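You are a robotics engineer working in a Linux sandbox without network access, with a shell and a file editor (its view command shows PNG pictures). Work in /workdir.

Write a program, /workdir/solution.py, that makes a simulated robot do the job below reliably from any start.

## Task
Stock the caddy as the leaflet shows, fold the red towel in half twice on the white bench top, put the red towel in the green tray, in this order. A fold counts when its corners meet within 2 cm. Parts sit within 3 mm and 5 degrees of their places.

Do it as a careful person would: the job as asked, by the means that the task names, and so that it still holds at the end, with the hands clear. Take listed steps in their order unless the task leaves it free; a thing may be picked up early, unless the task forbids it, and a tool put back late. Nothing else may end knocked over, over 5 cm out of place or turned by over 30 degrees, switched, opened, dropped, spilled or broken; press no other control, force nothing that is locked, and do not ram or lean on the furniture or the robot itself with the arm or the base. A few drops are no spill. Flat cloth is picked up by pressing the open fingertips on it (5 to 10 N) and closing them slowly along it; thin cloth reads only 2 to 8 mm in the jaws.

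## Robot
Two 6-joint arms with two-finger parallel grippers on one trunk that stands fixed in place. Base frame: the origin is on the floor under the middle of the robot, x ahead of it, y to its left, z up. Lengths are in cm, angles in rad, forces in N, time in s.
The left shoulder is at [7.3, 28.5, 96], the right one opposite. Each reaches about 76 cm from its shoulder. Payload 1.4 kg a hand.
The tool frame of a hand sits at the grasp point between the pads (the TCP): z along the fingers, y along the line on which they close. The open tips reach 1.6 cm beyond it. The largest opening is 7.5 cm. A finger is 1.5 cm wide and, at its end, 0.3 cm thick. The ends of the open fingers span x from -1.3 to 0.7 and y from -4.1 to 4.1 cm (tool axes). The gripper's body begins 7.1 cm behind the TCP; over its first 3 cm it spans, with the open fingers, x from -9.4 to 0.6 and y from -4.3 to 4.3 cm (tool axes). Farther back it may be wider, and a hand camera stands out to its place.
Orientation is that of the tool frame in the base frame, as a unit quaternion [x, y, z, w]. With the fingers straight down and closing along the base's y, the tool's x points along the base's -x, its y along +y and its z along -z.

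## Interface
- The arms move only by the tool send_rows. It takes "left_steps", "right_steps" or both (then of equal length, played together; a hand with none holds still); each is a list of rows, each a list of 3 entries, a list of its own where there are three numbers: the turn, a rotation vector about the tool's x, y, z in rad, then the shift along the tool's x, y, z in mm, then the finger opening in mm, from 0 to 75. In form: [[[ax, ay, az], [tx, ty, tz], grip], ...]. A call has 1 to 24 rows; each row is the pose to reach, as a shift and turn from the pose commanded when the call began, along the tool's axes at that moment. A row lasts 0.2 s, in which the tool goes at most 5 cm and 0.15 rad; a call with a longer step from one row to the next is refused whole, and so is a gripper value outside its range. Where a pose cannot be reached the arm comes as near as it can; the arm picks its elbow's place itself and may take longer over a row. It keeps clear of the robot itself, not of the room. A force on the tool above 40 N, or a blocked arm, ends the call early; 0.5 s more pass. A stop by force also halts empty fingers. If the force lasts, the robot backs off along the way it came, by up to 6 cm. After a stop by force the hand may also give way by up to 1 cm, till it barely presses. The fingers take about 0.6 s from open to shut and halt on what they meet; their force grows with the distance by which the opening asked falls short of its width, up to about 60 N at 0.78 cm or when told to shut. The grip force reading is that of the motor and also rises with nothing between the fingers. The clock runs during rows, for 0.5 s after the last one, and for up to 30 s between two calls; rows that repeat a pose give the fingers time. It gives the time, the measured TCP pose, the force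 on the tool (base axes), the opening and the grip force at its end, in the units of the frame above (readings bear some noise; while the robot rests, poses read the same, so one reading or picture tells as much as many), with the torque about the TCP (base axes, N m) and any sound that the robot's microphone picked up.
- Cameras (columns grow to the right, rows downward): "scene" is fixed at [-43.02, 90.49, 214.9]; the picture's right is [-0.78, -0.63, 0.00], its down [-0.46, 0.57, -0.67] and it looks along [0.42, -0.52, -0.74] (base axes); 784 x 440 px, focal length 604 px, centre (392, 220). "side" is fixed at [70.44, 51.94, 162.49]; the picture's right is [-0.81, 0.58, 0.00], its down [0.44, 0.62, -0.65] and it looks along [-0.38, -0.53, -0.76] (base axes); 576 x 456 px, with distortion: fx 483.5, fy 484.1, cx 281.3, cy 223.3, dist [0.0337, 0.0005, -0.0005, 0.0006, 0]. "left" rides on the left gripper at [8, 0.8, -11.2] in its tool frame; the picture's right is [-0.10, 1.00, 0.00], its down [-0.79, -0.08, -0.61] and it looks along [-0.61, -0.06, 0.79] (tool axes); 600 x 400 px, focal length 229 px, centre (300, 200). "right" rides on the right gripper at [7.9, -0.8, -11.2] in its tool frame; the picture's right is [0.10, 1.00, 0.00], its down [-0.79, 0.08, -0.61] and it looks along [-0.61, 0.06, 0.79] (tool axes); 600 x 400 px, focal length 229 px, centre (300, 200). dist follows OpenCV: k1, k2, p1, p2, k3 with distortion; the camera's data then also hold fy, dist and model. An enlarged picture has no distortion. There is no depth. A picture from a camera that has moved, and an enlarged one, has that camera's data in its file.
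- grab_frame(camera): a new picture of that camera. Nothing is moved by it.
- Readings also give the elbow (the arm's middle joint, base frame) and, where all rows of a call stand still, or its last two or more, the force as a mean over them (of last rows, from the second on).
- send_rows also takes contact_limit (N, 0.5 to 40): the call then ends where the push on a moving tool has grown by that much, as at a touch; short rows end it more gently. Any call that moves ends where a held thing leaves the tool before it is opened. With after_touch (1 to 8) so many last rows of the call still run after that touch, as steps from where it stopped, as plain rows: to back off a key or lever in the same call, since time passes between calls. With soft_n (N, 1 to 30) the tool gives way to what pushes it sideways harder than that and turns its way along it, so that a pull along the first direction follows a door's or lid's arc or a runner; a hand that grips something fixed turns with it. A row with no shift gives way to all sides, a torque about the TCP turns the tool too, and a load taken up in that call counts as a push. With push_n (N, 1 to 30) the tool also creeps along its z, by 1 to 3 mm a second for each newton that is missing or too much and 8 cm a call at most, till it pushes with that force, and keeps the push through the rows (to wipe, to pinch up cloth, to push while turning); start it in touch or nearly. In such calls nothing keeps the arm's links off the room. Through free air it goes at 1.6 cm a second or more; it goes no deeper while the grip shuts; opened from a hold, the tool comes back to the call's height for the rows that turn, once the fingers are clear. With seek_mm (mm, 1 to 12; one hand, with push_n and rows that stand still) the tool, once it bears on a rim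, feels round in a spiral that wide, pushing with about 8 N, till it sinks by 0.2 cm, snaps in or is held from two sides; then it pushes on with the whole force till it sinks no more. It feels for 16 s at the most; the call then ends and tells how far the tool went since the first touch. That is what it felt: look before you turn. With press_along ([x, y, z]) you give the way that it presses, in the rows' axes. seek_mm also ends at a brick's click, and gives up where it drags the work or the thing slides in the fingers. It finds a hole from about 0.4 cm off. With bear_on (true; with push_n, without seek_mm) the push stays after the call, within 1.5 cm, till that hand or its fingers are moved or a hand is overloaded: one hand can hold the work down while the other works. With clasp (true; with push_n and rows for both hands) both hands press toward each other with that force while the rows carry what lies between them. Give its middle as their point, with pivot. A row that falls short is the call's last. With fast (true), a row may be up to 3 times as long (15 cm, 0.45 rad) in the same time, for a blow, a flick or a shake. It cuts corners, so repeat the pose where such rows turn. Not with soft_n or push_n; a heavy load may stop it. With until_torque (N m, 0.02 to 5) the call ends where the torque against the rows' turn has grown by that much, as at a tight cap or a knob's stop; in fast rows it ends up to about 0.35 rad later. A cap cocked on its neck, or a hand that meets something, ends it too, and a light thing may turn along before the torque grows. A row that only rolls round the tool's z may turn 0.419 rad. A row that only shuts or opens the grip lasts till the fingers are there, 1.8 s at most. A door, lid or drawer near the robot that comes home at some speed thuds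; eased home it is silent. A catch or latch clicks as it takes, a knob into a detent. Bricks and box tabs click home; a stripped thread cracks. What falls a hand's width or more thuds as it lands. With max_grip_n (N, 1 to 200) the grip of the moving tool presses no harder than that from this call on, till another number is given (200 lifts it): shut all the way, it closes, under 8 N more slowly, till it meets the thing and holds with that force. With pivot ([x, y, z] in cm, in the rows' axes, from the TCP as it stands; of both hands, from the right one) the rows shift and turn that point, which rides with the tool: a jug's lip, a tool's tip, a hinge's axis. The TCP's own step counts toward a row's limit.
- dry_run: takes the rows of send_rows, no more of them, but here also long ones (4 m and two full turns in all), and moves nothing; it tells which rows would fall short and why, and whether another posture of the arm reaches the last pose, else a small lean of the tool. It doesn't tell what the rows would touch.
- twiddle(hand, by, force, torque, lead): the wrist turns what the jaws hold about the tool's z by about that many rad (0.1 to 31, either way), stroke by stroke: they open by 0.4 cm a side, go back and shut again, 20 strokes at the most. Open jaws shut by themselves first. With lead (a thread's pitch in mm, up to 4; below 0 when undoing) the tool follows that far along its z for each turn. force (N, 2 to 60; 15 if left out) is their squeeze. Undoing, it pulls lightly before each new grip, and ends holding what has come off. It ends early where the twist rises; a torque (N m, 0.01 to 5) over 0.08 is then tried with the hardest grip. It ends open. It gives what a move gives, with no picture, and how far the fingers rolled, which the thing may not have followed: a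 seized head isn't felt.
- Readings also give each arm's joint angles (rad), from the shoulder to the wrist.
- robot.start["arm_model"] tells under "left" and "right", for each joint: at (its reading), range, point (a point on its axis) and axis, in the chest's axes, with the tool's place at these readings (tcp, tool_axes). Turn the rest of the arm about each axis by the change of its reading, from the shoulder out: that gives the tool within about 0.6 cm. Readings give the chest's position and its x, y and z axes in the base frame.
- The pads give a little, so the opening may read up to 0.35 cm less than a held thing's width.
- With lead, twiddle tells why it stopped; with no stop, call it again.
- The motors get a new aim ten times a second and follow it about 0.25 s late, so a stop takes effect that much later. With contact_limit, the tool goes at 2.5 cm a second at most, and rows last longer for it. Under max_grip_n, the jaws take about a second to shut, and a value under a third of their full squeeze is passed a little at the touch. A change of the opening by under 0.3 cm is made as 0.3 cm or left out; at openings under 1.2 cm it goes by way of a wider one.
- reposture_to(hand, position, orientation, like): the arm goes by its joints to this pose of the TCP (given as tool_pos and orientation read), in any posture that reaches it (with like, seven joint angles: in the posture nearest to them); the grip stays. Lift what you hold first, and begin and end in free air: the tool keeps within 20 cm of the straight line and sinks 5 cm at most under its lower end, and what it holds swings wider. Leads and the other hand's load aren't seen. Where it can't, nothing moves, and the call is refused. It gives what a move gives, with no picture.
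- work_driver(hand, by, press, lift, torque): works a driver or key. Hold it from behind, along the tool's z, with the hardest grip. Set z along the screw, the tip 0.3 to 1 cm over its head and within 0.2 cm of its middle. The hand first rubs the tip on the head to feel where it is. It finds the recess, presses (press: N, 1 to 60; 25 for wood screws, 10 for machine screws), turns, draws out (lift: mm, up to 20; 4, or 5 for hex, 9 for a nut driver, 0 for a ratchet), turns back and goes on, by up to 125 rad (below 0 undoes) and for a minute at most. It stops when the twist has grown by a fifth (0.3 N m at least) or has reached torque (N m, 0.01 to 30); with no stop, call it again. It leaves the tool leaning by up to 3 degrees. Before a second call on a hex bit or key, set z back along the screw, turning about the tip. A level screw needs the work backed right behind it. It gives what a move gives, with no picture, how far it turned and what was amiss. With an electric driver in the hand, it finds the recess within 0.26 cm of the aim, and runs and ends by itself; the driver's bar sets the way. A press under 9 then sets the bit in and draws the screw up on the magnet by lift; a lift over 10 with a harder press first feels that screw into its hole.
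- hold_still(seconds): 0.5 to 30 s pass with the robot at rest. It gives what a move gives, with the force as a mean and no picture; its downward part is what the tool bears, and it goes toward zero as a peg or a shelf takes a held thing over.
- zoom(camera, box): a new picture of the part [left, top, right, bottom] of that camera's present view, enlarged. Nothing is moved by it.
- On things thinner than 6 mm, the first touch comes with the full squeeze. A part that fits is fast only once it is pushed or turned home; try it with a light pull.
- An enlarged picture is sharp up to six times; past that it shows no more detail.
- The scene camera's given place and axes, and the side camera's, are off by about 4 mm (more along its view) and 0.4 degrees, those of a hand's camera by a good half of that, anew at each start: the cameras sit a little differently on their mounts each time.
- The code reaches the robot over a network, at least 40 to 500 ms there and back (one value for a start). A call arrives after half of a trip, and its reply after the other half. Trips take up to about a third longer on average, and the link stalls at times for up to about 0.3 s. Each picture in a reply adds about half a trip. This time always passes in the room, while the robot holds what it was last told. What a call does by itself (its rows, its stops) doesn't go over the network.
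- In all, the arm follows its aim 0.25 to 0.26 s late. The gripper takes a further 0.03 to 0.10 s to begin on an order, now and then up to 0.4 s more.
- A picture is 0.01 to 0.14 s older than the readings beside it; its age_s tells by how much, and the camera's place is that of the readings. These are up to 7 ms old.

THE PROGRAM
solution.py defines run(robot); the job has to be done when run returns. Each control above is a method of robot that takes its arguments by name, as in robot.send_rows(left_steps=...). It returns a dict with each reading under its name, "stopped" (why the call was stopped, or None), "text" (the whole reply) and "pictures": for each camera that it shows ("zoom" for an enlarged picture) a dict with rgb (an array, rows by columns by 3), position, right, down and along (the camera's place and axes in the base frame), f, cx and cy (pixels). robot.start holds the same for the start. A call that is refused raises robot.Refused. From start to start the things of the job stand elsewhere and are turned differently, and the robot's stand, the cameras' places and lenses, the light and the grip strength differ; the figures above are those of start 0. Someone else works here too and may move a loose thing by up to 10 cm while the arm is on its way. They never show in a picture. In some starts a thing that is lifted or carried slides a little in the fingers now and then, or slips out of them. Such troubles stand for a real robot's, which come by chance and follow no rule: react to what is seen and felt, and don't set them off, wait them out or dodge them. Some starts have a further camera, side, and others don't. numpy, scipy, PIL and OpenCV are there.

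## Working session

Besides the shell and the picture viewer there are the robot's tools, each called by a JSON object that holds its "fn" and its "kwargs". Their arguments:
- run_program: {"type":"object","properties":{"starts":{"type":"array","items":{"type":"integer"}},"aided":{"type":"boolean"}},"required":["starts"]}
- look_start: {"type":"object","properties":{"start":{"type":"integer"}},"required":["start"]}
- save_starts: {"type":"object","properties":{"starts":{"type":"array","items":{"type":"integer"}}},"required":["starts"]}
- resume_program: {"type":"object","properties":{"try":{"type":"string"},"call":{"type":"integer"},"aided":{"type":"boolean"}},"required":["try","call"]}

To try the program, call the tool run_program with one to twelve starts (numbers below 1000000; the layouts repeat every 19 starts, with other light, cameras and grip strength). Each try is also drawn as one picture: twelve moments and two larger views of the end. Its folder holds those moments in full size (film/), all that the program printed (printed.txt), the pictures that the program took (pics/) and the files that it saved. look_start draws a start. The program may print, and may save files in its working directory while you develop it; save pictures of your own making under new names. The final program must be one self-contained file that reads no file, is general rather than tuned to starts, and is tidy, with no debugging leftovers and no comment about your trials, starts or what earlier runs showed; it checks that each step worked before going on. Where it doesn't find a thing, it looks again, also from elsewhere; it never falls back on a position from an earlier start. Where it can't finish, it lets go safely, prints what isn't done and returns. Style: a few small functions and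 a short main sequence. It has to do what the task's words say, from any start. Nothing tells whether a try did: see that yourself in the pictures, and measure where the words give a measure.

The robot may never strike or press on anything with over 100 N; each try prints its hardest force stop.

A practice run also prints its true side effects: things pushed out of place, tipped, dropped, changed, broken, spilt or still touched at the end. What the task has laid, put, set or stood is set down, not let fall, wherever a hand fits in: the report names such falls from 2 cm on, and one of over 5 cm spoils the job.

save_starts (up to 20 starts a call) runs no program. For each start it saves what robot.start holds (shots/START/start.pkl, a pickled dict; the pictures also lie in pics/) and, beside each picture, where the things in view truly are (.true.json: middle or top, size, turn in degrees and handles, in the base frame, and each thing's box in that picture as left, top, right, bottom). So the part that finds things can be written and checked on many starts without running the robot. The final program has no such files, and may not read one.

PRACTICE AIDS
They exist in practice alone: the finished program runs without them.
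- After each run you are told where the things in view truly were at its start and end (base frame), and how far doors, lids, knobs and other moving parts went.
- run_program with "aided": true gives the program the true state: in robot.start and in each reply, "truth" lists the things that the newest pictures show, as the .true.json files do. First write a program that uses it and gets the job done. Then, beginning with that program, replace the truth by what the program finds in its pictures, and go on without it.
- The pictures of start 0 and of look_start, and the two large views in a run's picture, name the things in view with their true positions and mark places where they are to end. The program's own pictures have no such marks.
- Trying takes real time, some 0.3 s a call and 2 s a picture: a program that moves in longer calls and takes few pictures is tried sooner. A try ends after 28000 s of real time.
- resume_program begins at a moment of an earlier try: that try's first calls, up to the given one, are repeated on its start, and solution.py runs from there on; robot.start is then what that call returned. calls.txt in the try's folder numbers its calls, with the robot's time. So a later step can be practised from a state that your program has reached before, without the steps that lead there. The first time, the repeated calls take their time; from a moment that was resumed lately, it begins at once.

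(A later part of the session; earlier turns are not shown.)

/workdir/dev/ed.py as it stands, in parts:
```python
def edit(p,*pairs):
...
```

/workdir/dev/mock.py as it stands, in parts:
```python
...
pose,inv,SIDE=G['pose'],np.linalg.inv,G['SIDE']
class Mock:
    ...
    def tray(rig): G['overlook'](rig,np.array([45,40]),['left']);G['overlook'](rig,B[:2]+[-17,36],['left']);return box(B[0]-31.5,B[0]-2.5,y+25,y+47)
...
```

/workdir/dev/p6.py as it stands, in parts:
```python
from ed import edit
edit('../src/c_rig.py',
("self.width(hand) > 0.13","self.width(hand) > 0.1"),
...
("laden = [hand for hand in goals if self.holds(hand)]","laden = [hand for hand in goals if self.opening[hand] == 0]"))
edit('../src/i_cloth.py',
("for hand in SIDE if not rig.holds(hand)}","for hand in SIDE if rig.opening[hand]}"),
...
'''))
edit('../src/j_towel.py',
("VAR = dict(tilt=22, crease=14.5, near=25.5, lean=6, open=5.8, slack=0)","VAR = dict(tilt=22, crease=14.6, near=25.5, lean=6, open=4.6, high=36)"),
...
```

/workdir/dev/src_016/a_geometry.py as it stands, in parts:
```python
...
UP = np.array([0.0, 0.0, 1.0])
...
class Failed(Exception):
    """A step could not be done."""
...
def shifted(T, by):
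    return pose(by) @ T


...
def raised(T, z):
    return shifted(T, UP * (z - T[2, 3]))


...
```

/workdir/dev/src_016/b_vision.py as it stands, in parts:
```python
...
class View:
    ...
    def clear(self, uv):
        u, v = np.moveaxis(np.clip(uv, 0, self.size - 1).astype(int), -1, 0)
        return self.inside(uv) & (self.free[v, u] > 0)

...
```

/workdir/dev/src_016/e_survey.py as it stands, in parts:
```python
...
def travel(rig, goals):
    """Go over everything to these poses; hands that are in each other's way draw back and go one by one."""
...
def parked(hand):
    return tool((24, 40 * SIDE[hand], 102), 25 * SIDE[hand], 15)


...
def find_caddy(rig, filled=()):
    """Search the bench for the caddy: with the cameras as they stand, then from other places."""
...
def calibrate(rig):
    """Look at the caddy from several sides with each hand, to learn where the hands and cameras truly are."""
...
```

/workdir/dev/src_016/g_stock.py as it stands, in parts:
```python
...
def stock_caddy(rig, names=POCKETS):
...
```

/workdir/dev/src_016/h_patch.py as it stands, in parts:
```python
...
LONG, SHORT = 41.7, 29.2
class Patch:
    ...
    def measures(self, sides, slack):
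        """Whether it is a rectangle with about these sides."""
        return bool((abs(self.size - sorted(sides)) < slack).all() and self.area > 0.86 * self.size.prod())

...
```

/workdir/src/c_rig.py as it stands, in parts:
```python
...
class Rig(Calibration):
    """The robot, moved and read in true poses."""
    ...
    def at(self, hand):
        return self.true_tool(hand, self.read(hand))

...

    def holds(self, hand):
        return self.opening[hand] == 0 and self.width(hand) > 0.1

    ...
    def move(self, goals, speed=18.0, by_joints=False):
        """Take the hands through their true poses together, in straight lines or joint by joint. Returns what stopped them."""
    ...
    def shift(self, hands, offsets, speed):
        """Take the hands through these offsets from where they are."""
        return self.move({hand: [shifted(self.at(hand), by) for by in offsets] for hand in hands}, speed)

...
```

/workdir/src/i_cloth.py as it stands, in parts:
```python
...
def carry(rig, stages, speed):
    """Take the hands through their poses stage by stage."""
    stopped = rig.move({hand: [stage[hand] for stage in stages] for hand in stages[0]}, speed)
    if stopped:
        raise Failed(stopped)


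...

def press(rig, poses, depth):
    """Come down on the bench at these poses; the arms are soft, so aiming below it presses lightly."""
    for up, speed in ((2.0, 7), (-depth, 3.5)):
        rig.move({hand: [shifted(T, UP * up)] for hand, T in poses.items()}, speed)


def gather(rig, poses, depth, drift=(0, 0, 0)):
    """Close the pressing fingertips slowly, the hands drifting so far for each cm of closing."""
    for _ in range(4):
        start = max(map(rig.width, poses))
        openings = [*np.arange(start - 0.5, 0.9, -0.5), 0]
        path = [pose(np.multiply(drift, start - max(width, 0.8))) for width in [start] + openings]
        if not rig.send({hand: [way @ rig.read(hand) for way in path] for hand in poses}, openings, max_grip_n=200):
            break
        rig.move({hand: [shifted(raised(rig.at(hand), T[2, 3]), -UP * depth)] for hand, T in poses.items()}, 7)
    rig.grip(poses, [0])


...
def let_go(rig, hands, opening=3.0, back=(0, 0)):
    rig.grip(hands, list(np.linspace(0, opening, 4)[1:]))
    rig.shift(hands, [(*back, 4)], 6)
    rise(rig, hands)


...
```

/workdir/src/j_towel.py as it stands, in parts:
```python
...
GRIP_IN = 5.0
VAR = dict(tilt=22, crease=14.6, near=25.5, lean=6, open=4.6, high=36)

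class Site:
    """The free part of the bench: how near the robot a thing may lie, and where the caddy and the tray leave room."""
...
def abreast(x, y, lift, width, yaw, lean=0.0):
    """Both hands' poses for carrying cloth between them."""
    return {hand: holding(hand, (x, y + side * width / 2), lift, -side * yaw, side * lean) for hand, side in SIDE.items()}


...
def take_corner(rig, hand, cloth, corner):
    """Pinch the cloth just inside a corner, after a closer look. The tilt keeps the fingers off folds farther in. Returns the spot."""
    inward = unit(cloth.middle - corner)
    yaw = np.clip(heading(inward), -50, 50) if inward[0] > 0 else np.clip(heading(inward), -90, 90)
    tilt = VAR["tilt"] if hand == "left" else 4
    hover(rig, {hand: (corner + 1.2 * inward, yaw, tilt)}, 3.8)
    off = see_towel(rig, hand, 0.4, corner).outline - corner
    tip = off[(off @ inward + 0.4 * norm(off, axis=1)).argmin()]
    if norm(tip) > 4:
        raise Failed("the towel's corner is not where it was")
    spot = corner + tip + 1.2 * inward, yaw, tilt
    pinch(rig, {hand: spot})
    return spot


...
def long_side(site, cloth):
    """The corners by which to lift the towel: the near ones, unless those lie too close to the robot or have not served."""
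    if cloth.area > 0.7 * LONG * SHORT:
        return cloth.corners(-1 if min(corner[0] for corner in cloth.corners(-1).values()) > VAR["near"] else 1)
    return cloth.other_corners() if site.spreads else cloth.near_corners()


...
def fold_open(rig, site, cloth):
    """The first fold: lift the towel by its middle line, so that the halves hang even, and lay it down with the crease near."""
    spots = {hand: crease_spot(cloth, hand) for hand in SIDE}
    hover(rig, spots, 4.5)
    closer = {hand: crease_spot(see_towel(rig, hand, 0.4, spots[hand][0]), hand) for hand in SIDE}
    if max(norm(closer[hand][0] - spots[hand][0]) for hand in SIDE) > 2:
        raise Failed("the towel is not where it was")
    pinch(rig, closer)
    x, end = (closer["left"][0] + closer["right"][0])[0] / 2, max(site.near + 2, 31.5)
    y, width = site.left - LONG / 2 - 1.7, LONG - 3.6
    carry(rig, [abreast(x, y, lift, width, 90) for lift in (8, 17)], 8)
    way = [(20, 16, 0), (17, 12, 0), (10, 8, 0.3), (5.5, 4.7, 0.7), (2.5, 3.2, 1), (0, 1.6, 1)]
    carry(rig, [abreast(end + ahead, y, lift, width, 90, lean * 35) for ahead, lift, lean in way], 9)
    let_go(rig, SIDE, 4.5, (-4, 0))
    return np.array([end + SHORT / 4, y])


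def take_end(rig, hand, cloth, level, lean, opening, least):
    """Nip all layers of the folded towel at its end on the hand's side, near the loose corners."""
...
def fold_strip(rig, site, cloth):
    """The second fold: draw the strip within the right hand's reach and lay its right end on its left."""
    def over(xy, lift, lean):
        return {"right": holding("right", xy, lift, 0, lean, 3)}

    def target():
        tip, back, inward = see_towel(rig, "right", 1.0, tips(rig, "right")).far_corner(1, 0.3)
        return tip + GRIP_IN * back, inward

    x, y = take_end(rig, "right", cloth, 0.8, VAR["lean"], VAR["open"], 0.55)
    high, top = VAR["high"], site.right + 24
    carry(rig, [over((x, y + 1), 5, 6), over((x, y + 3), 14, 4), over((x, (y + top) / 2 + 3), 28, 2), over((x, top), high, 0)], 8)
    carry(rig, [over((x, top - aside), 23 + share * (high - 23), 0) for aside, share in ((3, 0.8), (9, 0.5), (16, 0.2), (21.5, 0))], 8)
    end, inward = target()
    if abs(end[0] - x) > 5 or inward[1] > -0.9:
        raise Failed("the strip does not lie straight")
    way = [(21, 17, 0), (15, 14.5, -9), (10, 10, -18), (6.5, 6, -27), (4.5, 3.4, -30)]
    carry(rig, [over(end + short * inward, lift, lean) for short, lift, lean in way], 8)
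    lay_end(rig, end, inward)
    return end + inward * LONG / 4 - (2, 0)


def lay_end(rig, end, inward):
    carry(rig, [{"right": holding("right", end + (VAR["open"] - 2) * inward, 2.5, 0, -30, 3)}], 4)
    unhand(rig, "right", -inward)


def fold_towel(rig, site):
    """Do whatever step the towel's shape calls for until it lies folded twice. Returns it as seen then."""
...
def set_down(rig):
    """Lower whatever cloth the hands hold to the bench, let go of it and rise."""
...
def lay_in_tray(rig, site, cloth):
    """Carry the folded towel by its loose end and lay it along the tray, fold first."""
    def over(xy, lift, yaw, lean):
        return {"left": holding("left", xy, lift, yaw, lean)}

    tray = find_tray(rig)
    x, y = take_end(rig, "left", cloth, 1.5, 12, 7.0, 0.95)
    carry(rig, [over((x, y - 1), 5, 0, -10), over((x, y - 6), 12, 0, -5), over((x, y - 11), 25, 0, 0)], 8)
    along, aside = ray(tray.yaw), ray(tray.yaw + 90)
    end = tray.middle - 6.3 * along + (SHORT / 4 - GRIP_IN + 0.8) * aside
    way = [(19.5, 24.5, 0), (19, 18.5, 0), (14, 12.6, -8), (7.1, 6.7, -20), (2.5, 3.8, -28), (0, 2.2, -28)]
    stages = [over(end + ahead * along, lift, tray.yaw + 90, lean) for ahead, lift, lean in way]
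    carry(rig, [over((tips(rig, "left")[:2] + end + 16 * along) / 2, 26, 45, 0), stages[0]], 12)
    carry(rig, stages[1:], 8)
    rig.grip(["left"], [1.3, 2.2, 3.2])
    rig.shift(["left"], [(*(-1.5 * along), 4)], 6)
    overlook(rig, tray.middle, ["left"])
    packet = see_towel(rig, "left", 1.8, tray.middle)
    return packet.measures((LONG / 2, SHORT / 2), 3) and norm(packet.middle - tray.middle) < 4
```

```bash
cd /workdir; cat src/b_vision.py; cat dev/e11.py; cat dev/xlog.py dev/wr.py
```

```text
# ---------------------------------------------------------------- pictures

# Colours as (red over green, blue over yellow), in logarithms against the bench top, with their spread.
COLOURS = {"horn": (1.05, -0.65, 0.2), "lotion": (0.62, -1.1, 0.16), "spray": (0.3, 0.55, 0.2),
           "teal": (-0.7, 0.45, 0.17), "grey": (-0.09, 0.2, 0.09), "pink": (0.48, 0.04, 0.12),
           "green": (-0.55, -0.08, 0.18), "blue": (-0.4, 0.7, 0.17), "yellow": (0.17, -1.15, 0.16),
           "towel": (0.55, -0.25, 0.22), "tray": (-0.45, -0.08, 0.18)}


def camera_pose(picture):
    axes = np.stack([picture["right"], picture["down"], picture["along"]], 1)
    return pose(picture["position"], Rotation.from_matrix(axes).as_matrix())


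class View:
    """A picture with its camera's pose."""

    def __init__(self, camera, picture, T, white):
        self.camera, self.rgb = camera, picture["rgb"].astype(np.float32)
        self.read, self.T, self.f = camera_pose(picture), T, picture["f"]
        self.centre = np.array([picture["cx"], picture["cy"]])
        self.size = np.array(self.rgb.shape[1::-1])
        self.white = self.bench_colour() if white is None else white
        r, g, b = np.log((cv2.GaussianBlur(self.rgb, (0, 0), 0.7) + 15) / (self.white + 15)).transpose(2, 0, 1).astype(np.float32)
        self.hue, self.light = np.dstack([r - g, b - (r + g) / 2]), (r + g + b) / 3
        self.tones = np.dstack([self.hue, self.light])
        self.maps, self.free = {}, np.ones(self.light.shape, np.uint8)

    def bench_colour(self):
        uv = self.project(grid(np.arange(36, 70), np.arange(-55, 56), [BENCH])[:, :, 0])
        seen = self.sample(self.rgb, uv).reshape(-1, 3)
        pale = seen[(seen.min(1) > 0.6 * seen.max(1)) & (seen.mean(1) > 70)]
        return np.median(pale if len(pale) > 20 else self.rgb.reshape(-1, 3), 0)

    def project(self, points):
        p = apply(inv(self.T), points)
        return self.centre + self.f * p[..., :2] / np.maximum(p[..., 2:], 0.5)

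    def rays(self, uv):
        d = (np.asarray(uv) - self.centre) / self.f
        return np.concatenate([d, np.ones_like(d[..., :1])], -1) @ self.T[:3, :3].T

    def on_level(self, uv, z):
        d = self.rays(uv)
        return self.T[:3, 3] + d * (z - self.T[2, 3]) / np.minimum(d[..., 2:], -0.01)

    def inside(self, uv, margin=2):
        return ((uv > margin) & (uv < self.size - margin)).all(-1)

    def hide(self, points):
        """Mark the part of the picture that a convex thing covers."""
        cv2.fillConvexPoly(self.free, cv2.convexHull(np.clip(self.project(points), -2e4, 2e4).astype(np.int32)), 0)

    def hide_hand(self, from_camera, opening):
        palm = grid([-9.4, 1.2], [-4.6, 4.6], [-6.0, -13.0]).reshape(-1, 3)
        for part in (finger_points(opening, -1), finger_points(opening, 1), palm):
            self.hide(apply(self.T @ from_camera, part))

    def clear(self, uv):
        u, v = np.moveaxis(np.clip(uv, 0, self.size - 1).astype(int), -1, 0)
        return self.inside(uv) & (self.free[v, u] > 0)

    @staticmethod
    def sample(image, uv):
        return cv2.remap(image, np.clip(uv - 0.5, -9e3, 9e3).astype(np.float32), None, cv2.INTER_LINEAR)

    def like(self, colour):
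        """For each pixel, how much it looks like the colour, from 0 to 1."""
        if colour == "pale" and colour not in self.maps:
            self.maps[colour] = np.clip(2.2 - norm(self.hue, axis=2) / 0.2, 0, 1) * np.clip(self.light * 4 + 3, 0, 1)
        if colour not in self.maps:
            *hue, spread = COLOURS[colour]
            u = unit(np.array(hue))
            along, across = self.hue @ u / norm(hue), self.hue @ [-u[1], u[0]]
            alike = np.clip((along - 0.3) / 0.4, 0, 1) * np.exp(-0.5 * (across / spread) ** 2)
            if colour == "grey":
                alike *= np.clip(3.2 - along, 0, 1) * np.clip((self.light + 1.15) / 0.2, 0, 1)
            self.maps[colour] = alike.astype(np.float32)
        return self.maps[colour]


def find_edges(view, colour, uv, normal, reach):
    """Along each normal, the distance in pixels to where the colour ends, and how plain that edge is."""
    steps = np.arange(-np.ceil(reach) - 4, np.ceil(reach) + 4.1, 0.5)
    line = uv[:, None] + normal[:, None] * steps[:, None]
    aside = normal[:, None, ::-1] * [1, -1]
    rgb = sum(view.sample(view.rgb, line + k * aside) for k in (-1, 0, 1)) / (3 * view.white.mean())
    sharp = norm(ndimage.gaussian_filter1d(rgb, 1.6, 1, order=1), axis=2)
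    if colour:
        fall = -ndimage.gaussian_filter1d(view.sample(view.like(colour), line), 4, 1, order=1)
        score = np.clip(fall * 14, 0, 1) * sharp
    else:
        score = sharp
    k = (score * np.exp(-0.5 * (steps / reach) ** 2))[:, 8:-8].argmax(1) + 8
    rows = np.arange(len(uv))
    a, b, c = (sharp[rows, k + i] for i in (-1, 0, 1))
    fine = np.clip((a - c) / np.minimum(2 * (a - 2 * b + c), -1e-6), -1.5, 1.5)
    plain = np.clip(score[rows, k] / 0.012 - 0.3, 0, 1) * view.inside(line[:, 0]) * view.inside(line[:, -1])
    return steps[k] + fine / 2, plain


def fit_outline(view, outline, T0, prior, reach, guess=None):
    """Refine a thing's pose T0 from its edges, which lie within reach of where the guess puts them.

    outline(eye) gives (colour, points, outward normals) in the thing's frame; prior is the covariance
    of a twist in that frame. Returns the twist, its covariance and the share of the edges that fit.
    """
    x = np.zeros(6) if guess is None else twist(inv(T0) @ guess)
    known = inv(prior + 1e-10 * np.eye(6))
    scale = view.f / norm(view.T[:3, 3] - T0[:3, 3])
    blur = max(0.6, view.f / 700)
    for width in np.geomspace(max(reach * scale, 3), 2.5 * blur, 6):
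        T = nudged(T0, x)
        points, found, normals, weights = [], [], [], []
        for colour, P, N in outline(apply(inv(T), view.T[:3, 3])):
            uv = view.project(apply(T, P[:, 0]))
            if not view.inside(uv).any():
                continue
            normal = unit(view.project(apply(T, P[:, 1])) - uv)[:, ::-1] * [1, -1]
            normal *= np.sign(((view.project(apply(T, P[:, 0] + 0.02 * N)) - uv) * normal).sum(1, keepdims=True))
            off, plain = find_edges(view, colour, uv, normal, width)
            keep = view.inside(uv, 6) & view.clear(uv + 3 * normal) & view.clear(uv - 3 * normal)
            points.append(P[keep, 0])
            found.append((uv + normal * off[:, None])[keep])
            normals.append(normal[keep])
            weights.append(plain[keep])
        if sum(map(len, points)) < 10:
            return x * 0, prior, 0.0
        points, found, normals, weights = map(np.concatenate, (points, found, normals, weights))

        def miss(x):
            return ((view.project(apply(nudged(T0, x), points)) - found) * normals).sum(1)

        J = np.stack([(miss(x + d) - miss(x)) / 1e-4 for d in 1e-4 * np.eye(6)], 1)
        noise = max(blur, width / 3) ** 2 * max(1, len(points) / 40)
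        for _ in range(5):
            r = miss(x)
            w = weights / (1 + (r / (0.35 * width)) ** 2) ** 2 / noise
            information = J.T @ (J * w[:, None]) + known
            x = x - np.linalg.solve(information, J.T @ (w * r) + known @ x)
    return x, inv(information), float(np.mean(weights * (abs(miss(x)) < 2 * blur)))


# ---------------------------------------------------------------- the caddy

# Pockets in the leaflet's order: place in the caddy's frame (on its top, x toward the back row) and radius.
POCKETS = {"spray": (6.2, -7.0, 1.85), "lotion": (6.2, 0.0, 2.35), "horn": (6.2, 7.0, 2.1),
           "grey": (0.0, -5.0, None), "teal": (0.0, 5.0, None),
           "yellow": (-5.8, -8.1, 1.4), "blue": (-5.8, -2.7, 1.4), "green": (-5.8, 2.7, 1.4), "pink": (-5.8, 8.1, 1.4)}
CADDY, SLOT, RIM, POCKET_DEPTH, WOOD = (9.5, 11.0, 3.0), (1.2, 4.2), 0.4, 2.2, (0.17, -0.35)


def rim(name, out):
    """Points round a pocket, that far out from its edge, and their outward normals."""
    x, y, radius = POCKETS[name]
    if radius:
        N = np.c_[ray(np.arange(0, 360, 12)), np.zeros(30)]
        return [x, y, 0] + N * (radius + out), N
    long = [(s * (SLOT[0] + out), t, 0, s, 0, 0) for s in (-1, 1) for t in np.linspace(-3.9, 3.9, 12)]
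    short = [(t, s * (SLOT[1] + out), 0, 0, s, 0) for s in (-1, 1) for t in np.linspace(-0.9, 0.9, 5)]
    both = np.array(long + short)
    return [x, y, 0] + both[:, :3], both[:, 3:]


def segments(points, along):
    """Short pieces of an edge: each point with a second one a little farther along the edge."""
    return np.stack([points, points + 0.02 * np.asarray(along)], 1)


def rims_outline(names):
    parts = []
    for name in names:
        (inner, N), (outer, _) = rim(name, 0), rim(name, RIM)
        along = np.cross(np.r_[N, N], UP)
        parts.append((name, segments(np.r_[inner, outer], along), np.r_[-N, N]))
    return lambda eye: parts


def caddy_template(filled, yaw, cell):
    """The caddy from above, in hue and lightness, with a strip of bench round it."""
    axis = np.arange(-12.5, 12.51, cell)
    p = grid(axis, axis) @ standing((0, 0), yaw)[:2, :2]
    image = np.zeros((len(axis), len(axis), 3), np.float32)
    image[(abs(p) < CADDY[:2]).all(-1)] = (*WOOD, -0.2)
    for name, (x, y, radius) in POCKETS.items():
        out = norm(p - (x, y), axis=-1) - radius if radius else (abs(p - (x, y)) - SLOT).max(-1)
        image[out < RIM] = (*COLOURS[name][:2], -0.5)
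        if name not in filled:
            image[out < 0] = (*WOOD, -0.8)
    return image


def search_caddy(view, filled, near, span, yaws):
    """The caddy's pose where it fits the picture best, and how well it does."""
    cell = 0.25

    def detail(image):
        return cv2.GaussianBlur(image, (0, 0), 0.3 / cell) - 0.8 * cv2.GaussianBlur(image, (0, 0), 1.5 / cell)

    axis = np.arange(-span - 12.5, span + 12.51, cell)
    plane = grid(near[0] + axis, near[1] + axis, [BENCH + CADDY[2]])[:, :, 0]
    uv = view.project(plane)
    seen = detail(view.sample(view.tones, uv)) * view.clear(uv)[..., None]
    seen = (np.tanh(seen * 3) + 0.01 * np.sin(plane * 9)).astype(np.float32)
    best = -1.0, None
    for yaw in yaws:
        template = np.tanh(detail(caddy_template(filled, yaw, cell)) * 3)
        score = cv2.matchTemplate(seen, template, cv2.TM_CCOEFF_NORMED)
        i, j = np.add(np.unravel_index(score.argmax(), score.shape), len(template) // 2)
        if score.max() > best[0]:
            best = float(score.max()), standing(plane[i, j], yaw, BENCH + CADDY[2])
    return best[::-1]
def tcorn(rig):
    t=[t for t in rig.now.get('truth') or [] if t['name']=='red towel']
    if t: rig.tw=t[0]
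    return apply(rig.off,rig.tw['own_corners']) if hasattr(rig,'tw') else np.zeros((4,3))
def spread_of(C): return max(norm((a-b)[:2]) for a in C for b in C)
def rel(C): return ' '.join('(%.1f %.1f %.1f)'%(*(c-C.mean(0))[:2],c[2]-74) for c in C)
def report(rig,tag):
    C=tcorn(rig);rig.say(tag,'w',rig.width('left'),rig.width('right'),' | '.join(' '.join('%.1f'%v for v in c) for c in C),getattr(rig,'tw',{}).get('lies_open'),getattr(rig,'tw',{}).get('top_z'),'tips',*[tips(rig,h).round(1) for h in SIDE if rig.opening[h]<7.4]);return C
def stage(fn):
    f=globals()[fn]
    def g(rig,*a,**k):
        rig.tag=fn;rig.say('>',fn)
        try: r=f(rig,*a,**k)
        except Failed as e: rig.say('FAIL',fn,e);raise
        C=report(rig,'<'+fn);rig.tag='after '+fn
        if fn=='fold_open': rig.say('F1',VAR['crease'],(C[1]-C[0]).round(1),(C[2]-C[3]).round(1))
        if fn=='fold_strip': rig.say('F2 %.1f'%spread_of(C),rig.var,rel(C),'dT',(C[2:].mean(0)-C[:2].mean(0))[:2]);zooms(rig,C,'zoom2');post(rig)
        if fn=='lay_in_tray': rig.say('END %.1f'%spread_of(C),r,rel(C),'K',C.mean(0)[:2]-rig.trayc)
        return r
    globals()[fn]=g
def zooms(rig,C,tag):
    m=np.r_[C.mean(0)[:2],75];rig.tag=tag
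    for turn,tilt,z in ((0,8,92),(-25,35,88)):
        try: travel(rig,{'right':parked('right'),'left':viewpoint('left',m,turn,tilt,z)});rig.look('left',grid(m[0]+np.array([-6,6]),m[1]+np.array([-6,6]),[75]).reshape(-1,3))
        except Failed: pass
for fn in ('spread','fold_open','fold_strip','lay_in_tray'): stage(fn)
def _ft(r,rig,middle):
    C=tcorn(rig);rig.say('SEE area %.0f'%r.area,r.size,'yaw %.1f'%r.yaw,r.middle,r.whole,'flat',lies_flat(r,1.2),[round(float(norm(r.corners(1)[h]-r.corners(-1)[h])),1) for h in SIDE],'far',*[r.far_corner(s)[0]-C[k,:2] for s,k in((1,1),(-1,2))])
wrap('find_towel',None,_ft)
wrap('find_tray',None,lambda r,rig:rig.say('TRAY',r.middle-rig.trayc,r.size,round(r.yaw,1),r.whole))
wrap('bench_edge',_tag('edge'),lambda r,rig,y:rig.say('EDGE',round(r,1),round(rig.B[0]-37.5,1)))
#,None,lambda r,rig,sp:rig.say('SBS',*[np.r_[v[0],v[1:]].round(1) for v in (r or {}).values()]))
def _pb(rig,spots,*a):
    C=report(rig,'  prepinch')
    if rig.tag=='spread': rig.say('  aim',[round(float(np.degrees(np.arcsin(-rig.at(h)[2,0])))) for h in spots],*[(int(k),v[0]-C[k,:2]) for v in spots.values() for k in [norm(C[:,:2]-v[0],axis=1).argmin()]])
    else: rig.say('  aim',*[round(float((spots[h][0]-C[k,:2])@unit(np.array([1,-1])*(C[1]-C[2])[[1,0]])),2) for h,k in(('left',1),('right',2))])
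wrap('pinch',_pb,lambda r,rig,*a:report(rig,'  pinched'))
wrap('nip',lambda rig,hand,edge,inward,*a:rig.say('  nip',edge,inward,'rel',edge-tcorn(rig)[:,:2][2]),lambda r,rig,*a:report(rig,'  nipped'))
def _cb(r,rig,stages,speed):
    if speed!=5 and speed!=15: report(rig,'  carried')
    
wrap('carry',None,_cb)
wrap('lay_end',lambda rig,end,inward:rig.say('  target',end-tcorn(rig)[1,:2],inward))
def post(rig):
    C=tcorn(rig);rig.tag='post'
    if spread_of(C)>5: return
    xy=rig.endspot+[0,-3.5];hover(rig,{'right':(xy,90,4)},4.0);press(rig,at_spots({'right':(xy,90,4)},1.6),.8);rig.shift(['right'],[UP*6],7);rise(rig,['right'])
    C=report(rig,'posted');rig.say('F2b %.1f'%spread_of(C),rel(C),'dT',(C[2:].mean(0)-C[:2].mean(0))[:2])
wrap('lay_end',lambda rig,end,inward:setattr(rig,'endspot',end))
def run(robot):
    rig=Rig(robot);s=layout(robot);i=ST.index(s) if s in ST else 0
    rig.var=dict(high=[33,36.5,41][i%3],open=[4.6,3.8][i//3%2]);VAR.update(rig.var)
    try:
        rig.tag='find';find_caddy(rig);rig.tag='cal';calibrate(rig)
        rig.off=rig.caddy()@inv(standing(np.add(TAB[s]['B'],[-8.5,-37.5]),0,77));rig.say('layout',s,VAR,rig.off[:2,3])
        rig.B=apply(rig.off,[*TAB[s]['B'],74])[:2];rig.trayc=rig.B+[-17,36]
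        rig.say('STOCKED')
        rig.extra=dict(off=rig.off);rig.tag='site';site=Site(rig);rig.tag='start';rig.say('DONE',lay_in_tray(rig,site,fold_towel(rig,site)))
    except Exception: rig.say(traceback.format_exc())
ST=[18,2,1,5,10,9,13,16,17,7,0,15]


# ---- development only
import pickle, time, os, traceback
np.set_printoptions(precision=2, suppress=True, linewidth=200)
_Rig = Rig
class Rig(_Rig):
    def __init__(s, robot):
        _Rig.__init__(s, robot); s.n = 0; s.tag = ''; s.t0 = time.time(); s.truth = robot.start.get('truth', []); s.extra = {}
    def view(s, camera, picture):
        v = _Rig.view(s, camera, picture)
        p = dict(picture); p['rgb'] = None
        with open('views.pkl', 'ab') as f:
            pickle.dump(dict(n=s.n, tag=s.tag, cam=camera, pic=p, png=cv2.imencode('.png', picture['rgb'])[1], T=v.T, white=v.white, errors=s.errors.copy(), doubt=s.doubt.copy(), mounts=s.mounts,
                             now={k: x for k, x in s.now.items() if k not in ('pictures', 'arm_model')}, truth=s.now.get('truth'), extra=dict(s.extra), at={h: s.at(h) for h in SIDE}), f)
        s.n += 1
        return v
    def send(s, paths, openings=None, **o):
        r = _Rig.send(s, paths, openings, **o)
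        if r: s.say('STOP', r[:110])
        for l in s.now['text'].split('\n'):
            if 'out of reach' in l or 'sound' in l or 'heard' in l: s.say('NOTE', l[:5], l[-110:], s.tag)
        if getattr(s,'trace',None): s.traced.append(s.trace())
        return r
    def say(s, *a):
        with open('log.txt','a') as f: print(f"[{s.now['t']:.0f} {time.time()-s.t0:.0f} p{s.n}]", *a, file=f)

KIND={'horn':'signal horn','lotion':'sun lotion bottle','spray':'sting spray can','teal':'lesson wax block','grey':'lesson wax block'}
def true_rel(rig,name):
    "true centre of the nearest such item, relative to its seat's centre, in the true caddy frame"
    tr=rig.now.get('truth') or [];c=[t for t in tr if t['name']=='lesson caddy' and 'centre' in t]
    if c: rig.tc=standing(c[0]['centre'],c[0]['yaw']+90,77)
    c=[t for t in tr if t['name']==KIND.get(name,'face zinc stick')]
    if not c or not hasattr(rig,'tc'): return None
    f=lambda t:apply(inv(rig.tc),t['centre'])-[*POCKETS[name][:2],height(name)/2]
    t=min(c,key=lambda t:norm(f(t)[:2]));return f(t),t['tilt']
def wrap(fn,before=None,after=None):
    f=globals()[fn]
    def g(*a,**k):
        if before: before(*a,**k)
        r=f(*a,**k)
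        if after: after(r,*a,**k)
        return r
    globals()[fn]=g
def _tag(t):
    def b(rig,name=None,*a,**k): rig.tag=t;rig.extra['name']=name if isinstance(name,str) else None
    return b
wrap('survey',_tag('survey'),lambda r,rig,names:rig.say('survey',{k:v[:2,3].round(1).tolist() for k,v in r.items()}))
def _tk(rig,name,things): rig.tag='take';rig.extra=dict(name=name,things=dict(things))
wrap('take',_tk,lambda r,rig,name,things:rig.say('take',name,r is not None,rig.width('right'),rig.now['right_gripper_force'],'moved',(things[name]-rig.extra['things'][name])[:2,3],'tilt',round(np.degrees(np.arcsin(-rig.at('right')[2,0])))))
def _sb(rig,held,filled): rig.tag='sight';rig.extra.update(name=held.name,item=held.pose,first=held.first,filled=list(filled))
def _sa(r,rig,held,filled):
    if not r: return rig.say('  sight NO CADDY')
    name=held.name;I=inv(seat(rig,name,0))@held.at();t=true_rel(rig,name)
    rig.say('  sight',name,'foot',foot(rig,held),'dheld',(held.pose-held.first)[:3,3],round(angle_between(held.pose,held.first),1),'err',t and apply(I,UP*height(name)/2)-UP*height(name)/2-t[0],'tilt',round(np.degrees(np.arccos(min(I[2,2],1))),1),t and t[1])
wrap('sight',_sb,_sa)
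def _lb(rig,held,aim,*a): rig.trace=lambda:foot(rig,held);rig.traced=[];rig.how='tip %s'%a[0] if a else 'low'
def _la(r,rig,held): rig.trace=None;rig.say('  lower',r,held.name,rig.how,getattr(rig,'inj',None),' '.join(str(v) for v in rig.traced[-3:]),'true',true_rel(rig,held.name));rig.inj=None
wrap('lower_in',_lb);wrap('tip_in',_lb);wrap('push_home',None,_la)
wrap('is_seated',_tag('seated'),lambda r,rig,name:rig.say('  seated',r,true_rel(rig,name)))
wrap('refind_caddy',lambda rig,*a:rig.say('REFIND'))

wrap('look_again',None,lambda r,rig,name,T:rig.say('LOOKAGAIN',name,None if r is None else (r-T)[:2,3]))
wrap('put_back',lambda rig,held:rig.say('PUTBACK',held.name))

_slip=Held.slip
def _sl(s,view):
    r=_slip(s,view);x=twist(r)
    if norm(x*[10,10,10,1,1,1])>.25: s.rig.say('  SLID',s.name,x)
    return r
Held.slip=_sl
_mv=Rig.move
def _m(s,*a,**k):
    r=_mv(s,*a,**k)
    if r and 'blocked' in r: s.say('BLOCKED',s.tag,traceback.extract_stack()[-2].name,traceback.extract_stack()[-3].name)
    return r
Rig.move=_m
```

```bash
cd /workdir/dev; cat ed.py; rm -rf src_017; cp -r ../src src_017; cat > p30.py <<'EOF'
from ed import edit
edit('../src/c_rig.py',
 ('''    def holds(self, hand):''','''    def borne(self, hand):
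        return self.now[hand + "_ft_force"][2]

    def holds(self, hand):'''))
edit('../src/i_cloth.py',
 (('def press(rig','def gather(rig'),'''def press(rig, poses, depth):
    """Come down on the bench at these poses. The arms are soft: they aim below it, step by step, until it is well felt."""
    for up, speed in ((2.4, 7), (0.9, 3.5)):
        rig.move({hand: [shifted(T, UP * up)] for hand, T in poses.items()}, speed)
    free = {hand: rig.borne(hand) for hand in poses}
    for step in (0.9, depth / 3, depth / 3, depth / 3):
        light = [hand for hand in poses if rig.borne(hand) < free[hand] + 11]
        if not light or rig.shift(light, [-UP * step], 3.5):
            break


'''),
 ('''        rig.move({hand: [shifted(raised(rig.at(hand), T[2, 3]), -UP * depth)] for hand, T in poses.items()}, 7)
''','''        press(rig, {hand: raised(rig.at(hand), T[2, 3]) for hand, T in poses.items()}, depth)
'''))
edit('../src/j_towel.py',
 ('VAR = dict(tilt=22, crease=14.6, near=25.5, lean=6, open=4.6, high=36)','VAR = dict(crease=14.9, early=0)'),
 ('VAR["tilt"] if hand','22 if hand'),('VAR["near"]','25.5'),
 (('    x, y = take_end(rig, "right"','    end, inward = target()'),'''    x, y = take_end(rig, "right", cloth, 0.8, 6, 4.6, 0.55)
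    carry(rig, [over((x, y + 1), 5, 6), over((x, y + 3), 14, 4), over((x, y - 1), 21, 1), over((x, site.right + 2.5), 24, 0)], 8)
'''),
 ('(VAR["open"] - 2)','2.6'),
 (('    way = [(20, 16, 0), (17, 12, 0)','    let_go(rig, SIDE, 4.5'),'''    way = [(20, 16, 0), (17, 12, 0), (10, 8, 10), (5.5, 4.7, 25), (2.5, 3.2, 35), (0, 1.6, 35)]
    if VAR["early"]:
        way = [(21, 17, VAR["early"]), (17, 12, VAR["early"]), (10, 8, VAR["early"]), (5.5, 4.7, 48), (2.5, 3.2, 38), (0, 1.6, 35)]
    carry(rig, [abreast(end + ahead, y, lift, width, 90, lean) for ahead, lift, lean in way], 9)
'''),
 ('''    return packet.measures((LONG / 2, SHORT / 2), 3) and norm(packet.middle - tray.middle) < 4''',
  '''    if not packet.measures((LONG / 2, SHORT / 2), 3) or norm(packet.middle - tray.middle) > 4:
        raise Failed("the towel does not lie folded in the tray")'''),
 (('    x, y = take_end(rig, "left"','    carry(rig, [over((x, y - 1), 5, 0, -10)'),'''    for least in (0.95, 0.85, 0.7):
        with suppress(Failed):
            x, y = take_end(rig, "left", cloth, 1.5, 12, 7.0, least)
            break
        cloth = fold_towel(rig, site)
    else:
        raise Failed("the fingers do not get hold of the folded towel")
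'''))
EOF
PYTHONPATH=. python3 p30.py; cat > ../src/k_main.py <<'EOF'


# ---------------------------------------------------------------- the job

def withdraw(rig):
    """Let go of whatever is still held and take the hands clear."""
    set_down(rig)
    rig.opening.update(left=7.5, right=7.5)
    travel(rig, {hand: parked(hand) for hand in SIDE})


def run(robot):
    rig, to_do = Rig(robot), ["stocking the caddy", "folding the towel", "putting the towel in the tray"]
    try:
        find_caddy(rig)
        calibrate(rig)
        stock_caddy(rig)
        to_do.pop(0)
        site = Site(rig)
        packet = fold_towel(rig, site)
        to_do.pop(0)
        lay_in_tray(rig, site, packet)
        print("Done: the caddy is stocked and the towel lies folded in the tray.")
    except (Failed, robot.Refused) as reason:
        print(f"Not done: {', '.join(to_do)}; {reason}.")
    with suppress(Failed, robot.Refused):
        withdraw(rig)
EOF
cat e10.py | tail -22; cat mock.py | head -80
```

```text
def edit(p,*pairs):
    s=open(p).read()
    for a,b in pairs:
        if isinstance(a,tuple):
            i=s.index(a[0]);j=s.index(a[1],i) if a[1] else len(s);s=s[:i]+b+s[j:]
        else:
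            assert s.count(a)==1,(p,a,s.count(a));s=s.replace(a,b)
    open(p,'w').write(s)
    k=rig.var.get('tuck')
    if k and hand=='right':
        xy=edge+inward*9+[1.5,0];rig.opening[hand]=4.5;P=at_spots({hand:(xy,0,4)},.4);carry(rig,[at_spots({hand:(xy,0,4)},5)],15);press(rig,P,1.5);report(rig,'  pretuck')
        rig.grip([hand],list(np.linspace(4.5,4.5-k,6)[1:])+[4.5-k]);report(rig,'  tucked');rig.shift([hand],[UP*5],7);report(rig,'  lifted');rig.opening[hand]=a[1]
    _nip(rig,hand,edge,inward,*a)
def post(rig):
    C=tcorn(rig);e=(C[2]-C[3])[1];rig.tag='post'
    if e<1.3 or spread_of(C)>5: return
    xy=C[3,:2]+[-3,-5];hover(rig,{'right':(xy,0,4)},1.0);press(rig,at_spots({'right':(xy,0,4)},1.0),.8);drag(rig,'right',np.array([0,1.]),e-.5);rig.shift(['right'],[UP*6],7);rise(rig,['right'])
    C=report(rig,'posted');rig.say('F2b %.1f'%spread_of(C),'by %.1f'%(e-.5),rel(C))
def run(robot):
    rig=Rig(robot);s=layout(robot);i=ST.index(s) if s in ST else 0
    rig.var=[dict(slack=1.5,lean=2),dict(tuck=2.),dict(slack=1.5),dict(slack=2.2,lean=0),dict(tuck=3.),dict(open=4.6)][i%6];VAR.update(rig.var,tilt=[22,32][i//2%2],crease=[14.5,14.0][i//6])
    try:
        rig.tag='find';find_caddy(rig);rig.tag='cal';calibrate(rig)
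        rig.off=rig.caddy()@inv(standing(np.add(TAB[s]['B'],[-8.5,-37.5]),0,77));rig.say('layout',s,VAR,rig.off[:2,3])
        rig.B=apply(rig.off,[*TAB[s]['B'],74])[:2];rig.trayc=rig.B+[-17,36]
        try: stock_caddy(rig);rig.say('STOCKED')
        except Failed as e: rig.say('FAILED',e)
        rig.extra=dict(off=rig.off);rig.tag='site';site=Site(rig);rig.tag='start';rig.say('DONE',lay_in_tray(rig,site,fold_towel(rig,site)))
    except Exception: rig.say(traceback.format_exc())
ST=[18,2,1,5,10,9,13,16,17,7,0,15]
import sys,os,pickle,json,numpy as np
from scipy.spatial.transform import Rotation
from util import load,truth
G={};exec(compile(open('/workdir/solution.py').read(),'solution.py','exec'),G)
pose,inv,SIDE=G['pose'],np.linalg.inv,G['SIDE']
class Mock:
    class Refused(Exception): pass
    def __init__(s,k):
        s.start=load(k);s.start['truth']=truth(k,'side')+truth(k);s.r={a:b for a,b in s.start.items() if a!='pictures'};s.t=0
        s.T={h:pose(s.r[h+'_tool_pos'],Rotation.from_quat(s.r[h+'_orientation']).as_matrix()) for h in SIDE}
        s.m={h:inv(s.T[h])@G['camera_pose'](s.start['pictures'][h]) for h in SIDE}
    def send_rows(s,**k):
        for h in SIDE:
            if h+'_steps' in k:
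                R=k[h+'_steps'];assert 1<=len(R)<=24;p=s.T[h];A=p
                for rv,t,g in R:
                    T=A@pose(np.array(t)/10,rv);d=G['twist'](inv(p)@T);p=T
                    assert np.linalg.norm(d[:3])<=.15 and np.linalg.norm(d[3:])<=5 and 0<=g<=75,(d,g)
                    q=G['joints'](h,T)
                    if not((q>G['JOINT_LOW']-[0,.08,.2,.05,.1,.08]).all() and (q<G['JOINT_HIGH']+[0,.05,.2,.05,.1,.08]).all()): s.lim(h,T,q)
                s.T[h]=T;s.r[h+'_tool_pos']=T[:3,3].tolist();s.r[h+'_orientation']=Rotation.from_matrix(T[:3,:3]).as_quat().tolist();s.r[h+'_width']=g/10 or s.r.get('fakew',0);n=len(R)
        s.t+=.5+.2*n;s.r.update(t=s.t,stopped=None,text='');return dict(s.r)
    def lim(s,h,T,q):
        import traceback;w=[f.name for f in traceback.extract_stack()][3:7]
        if w!=getattr(s,'w',0): print('  !!limit',h,T[:3,3].round(1),q.round(2),*w)
        s.w=w
    def pic(s,c):
        p=dict(s.start['pictures'][c])
        if c in SIDE: T=s.T[c]@s.m[c];p.update(position=T[:3,3],right=T[:3,0],down=T[:3,1],along=T[:3,2])
        return p
    def hold_still(s,seconds): return dict(s.r)
    def dry_run(s,**k): return dict(text='')
    def grab_frame(s,camera): return dict(pictures={camera:s.pic(camera)})
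    def zoom(s,camera,box):
        h,w=s.start['pictures'][camera]['rgb'].shape[:2];assert 0<=box[0]<box[2]<=w and 0<=box[1]<box[3]<=h,box
        return dict(pictures={'zoom':s.pic(camera)})
import lib,cv2
def poly(P):
    P=np.array(P,float);o=np.concatenate([np.linspace(a,b,300) for a,b in zip(P,np.roll(P,-1,0))]).astype(np.float32)
    p=G['Patch'].__new__(G['Patch']);p.outline=o;p.area=cv2.contourArea(o);p.whole=True
    m,size,yaw=cv2.minAreaRect(o);p.middle,p.size=np.array(m),np.array(sorted(size));p.yaw=(yaw+90*(size[1]>size[0])+90)%180-90;return p
def box(x0,x1,y0,y1): return poly([(x0,y0),(x1,y0),(x1,y1),(x0,y1)])
def fake(k):
    it=lib.true_items(k);B=lib.bench_of(k);y=B[1]
    G['survey']=lambda rig,names:{n:it[n] for n in names}
    G['stands_near']=lambda view,name,T,span:T
    G['sight']=lambda rig,held,filled:held.measure(rig.look('right')) or True
    G['is_seated']=lambda rig,name:G['rise'](rig,['right']) or True
    C=np.array([t for t in truth(k)+truth(k,'side') if t['name']=='red towel'][0]['own_corners'])[:,:2]
    xe=max(24,B[0]-34)-1;xB=max(B[0]-33,33)
    def see(rig,hands=0,level=0,middle=0):
        t=rig.tag;rig.robot.r['fakew']=1.2
        if t in('start','spread'): return poly([C[0],C[3],C[2],C[1]+(0,4)])
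        if t in('after spread','fold_open'): return box(xe,xe+29.2,y-21.8,y+19.9)
        if t=='after fold_open' or t=='fold_strip' and rig.opening['right']: return box(xB,xB+14.6,y-18.3,y+23.4)
        if t=='fold_strip': return box(xB,xB+14.6,y-25,y-4)
        return box(xB,xB+14.6,y-21,y)
    G['see_towel']=see;G['find_towel']=lambda rig,m:G['overlook'](rig,np.clip(m,(28,-25),(62,60)),SIDE) or G['overlook'](rig,np.clip(m+(6,0),(28,-25),(62,60)),SIDE) or G['overlook'](rig,np.clip(m-(5,0),(28,-25),(62,60)),SIDE) or see(rig)
    def tray(rig): G['overlook'](rig,np.array([45,40]),['left']);G['overlook'](rig,B[:2]+[-17,36],['left']);return box(B[0]-31.5,B[0]-2.5,y+25,y+47)
    G['find_tray']=tray
    G['bench_edge']=lambda rig,y:G['overlook'](rig,np.array([32,y]),SIDE) or B[0]-37.5
    tk=G.setdefault('tk',G['take']);G['take']=lambda rig,name,things:(rig.robot.r.update(fakew=G['thickness'](name)),tk(rig,name,things))[1]
    G['stock_caddy']=G['stock_caddy'] if len(sys.argv)>2 else lambda rig:None
    G['calibrate']=lambda rig:None
    G['find_caddy']=lambda rig,*a:rig.reset('caddy',[*(B[:2]+[-8.5,-37.5]),0])
os.makedirs('/tmp/mock',exist_ok=True);os.chdir('/tmp/mock')
for k in eval(sys.argv[1]):
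    print('=====',k);fake(k);G['run'](Mock(k));os.system('rm -f views.pkl; grep -A22 "Traceback" log.txt;grep "FAIL\\|DONE\\|BLOCK" log.txt|cut -c1-200|head -5; rm -f log.txt')
```

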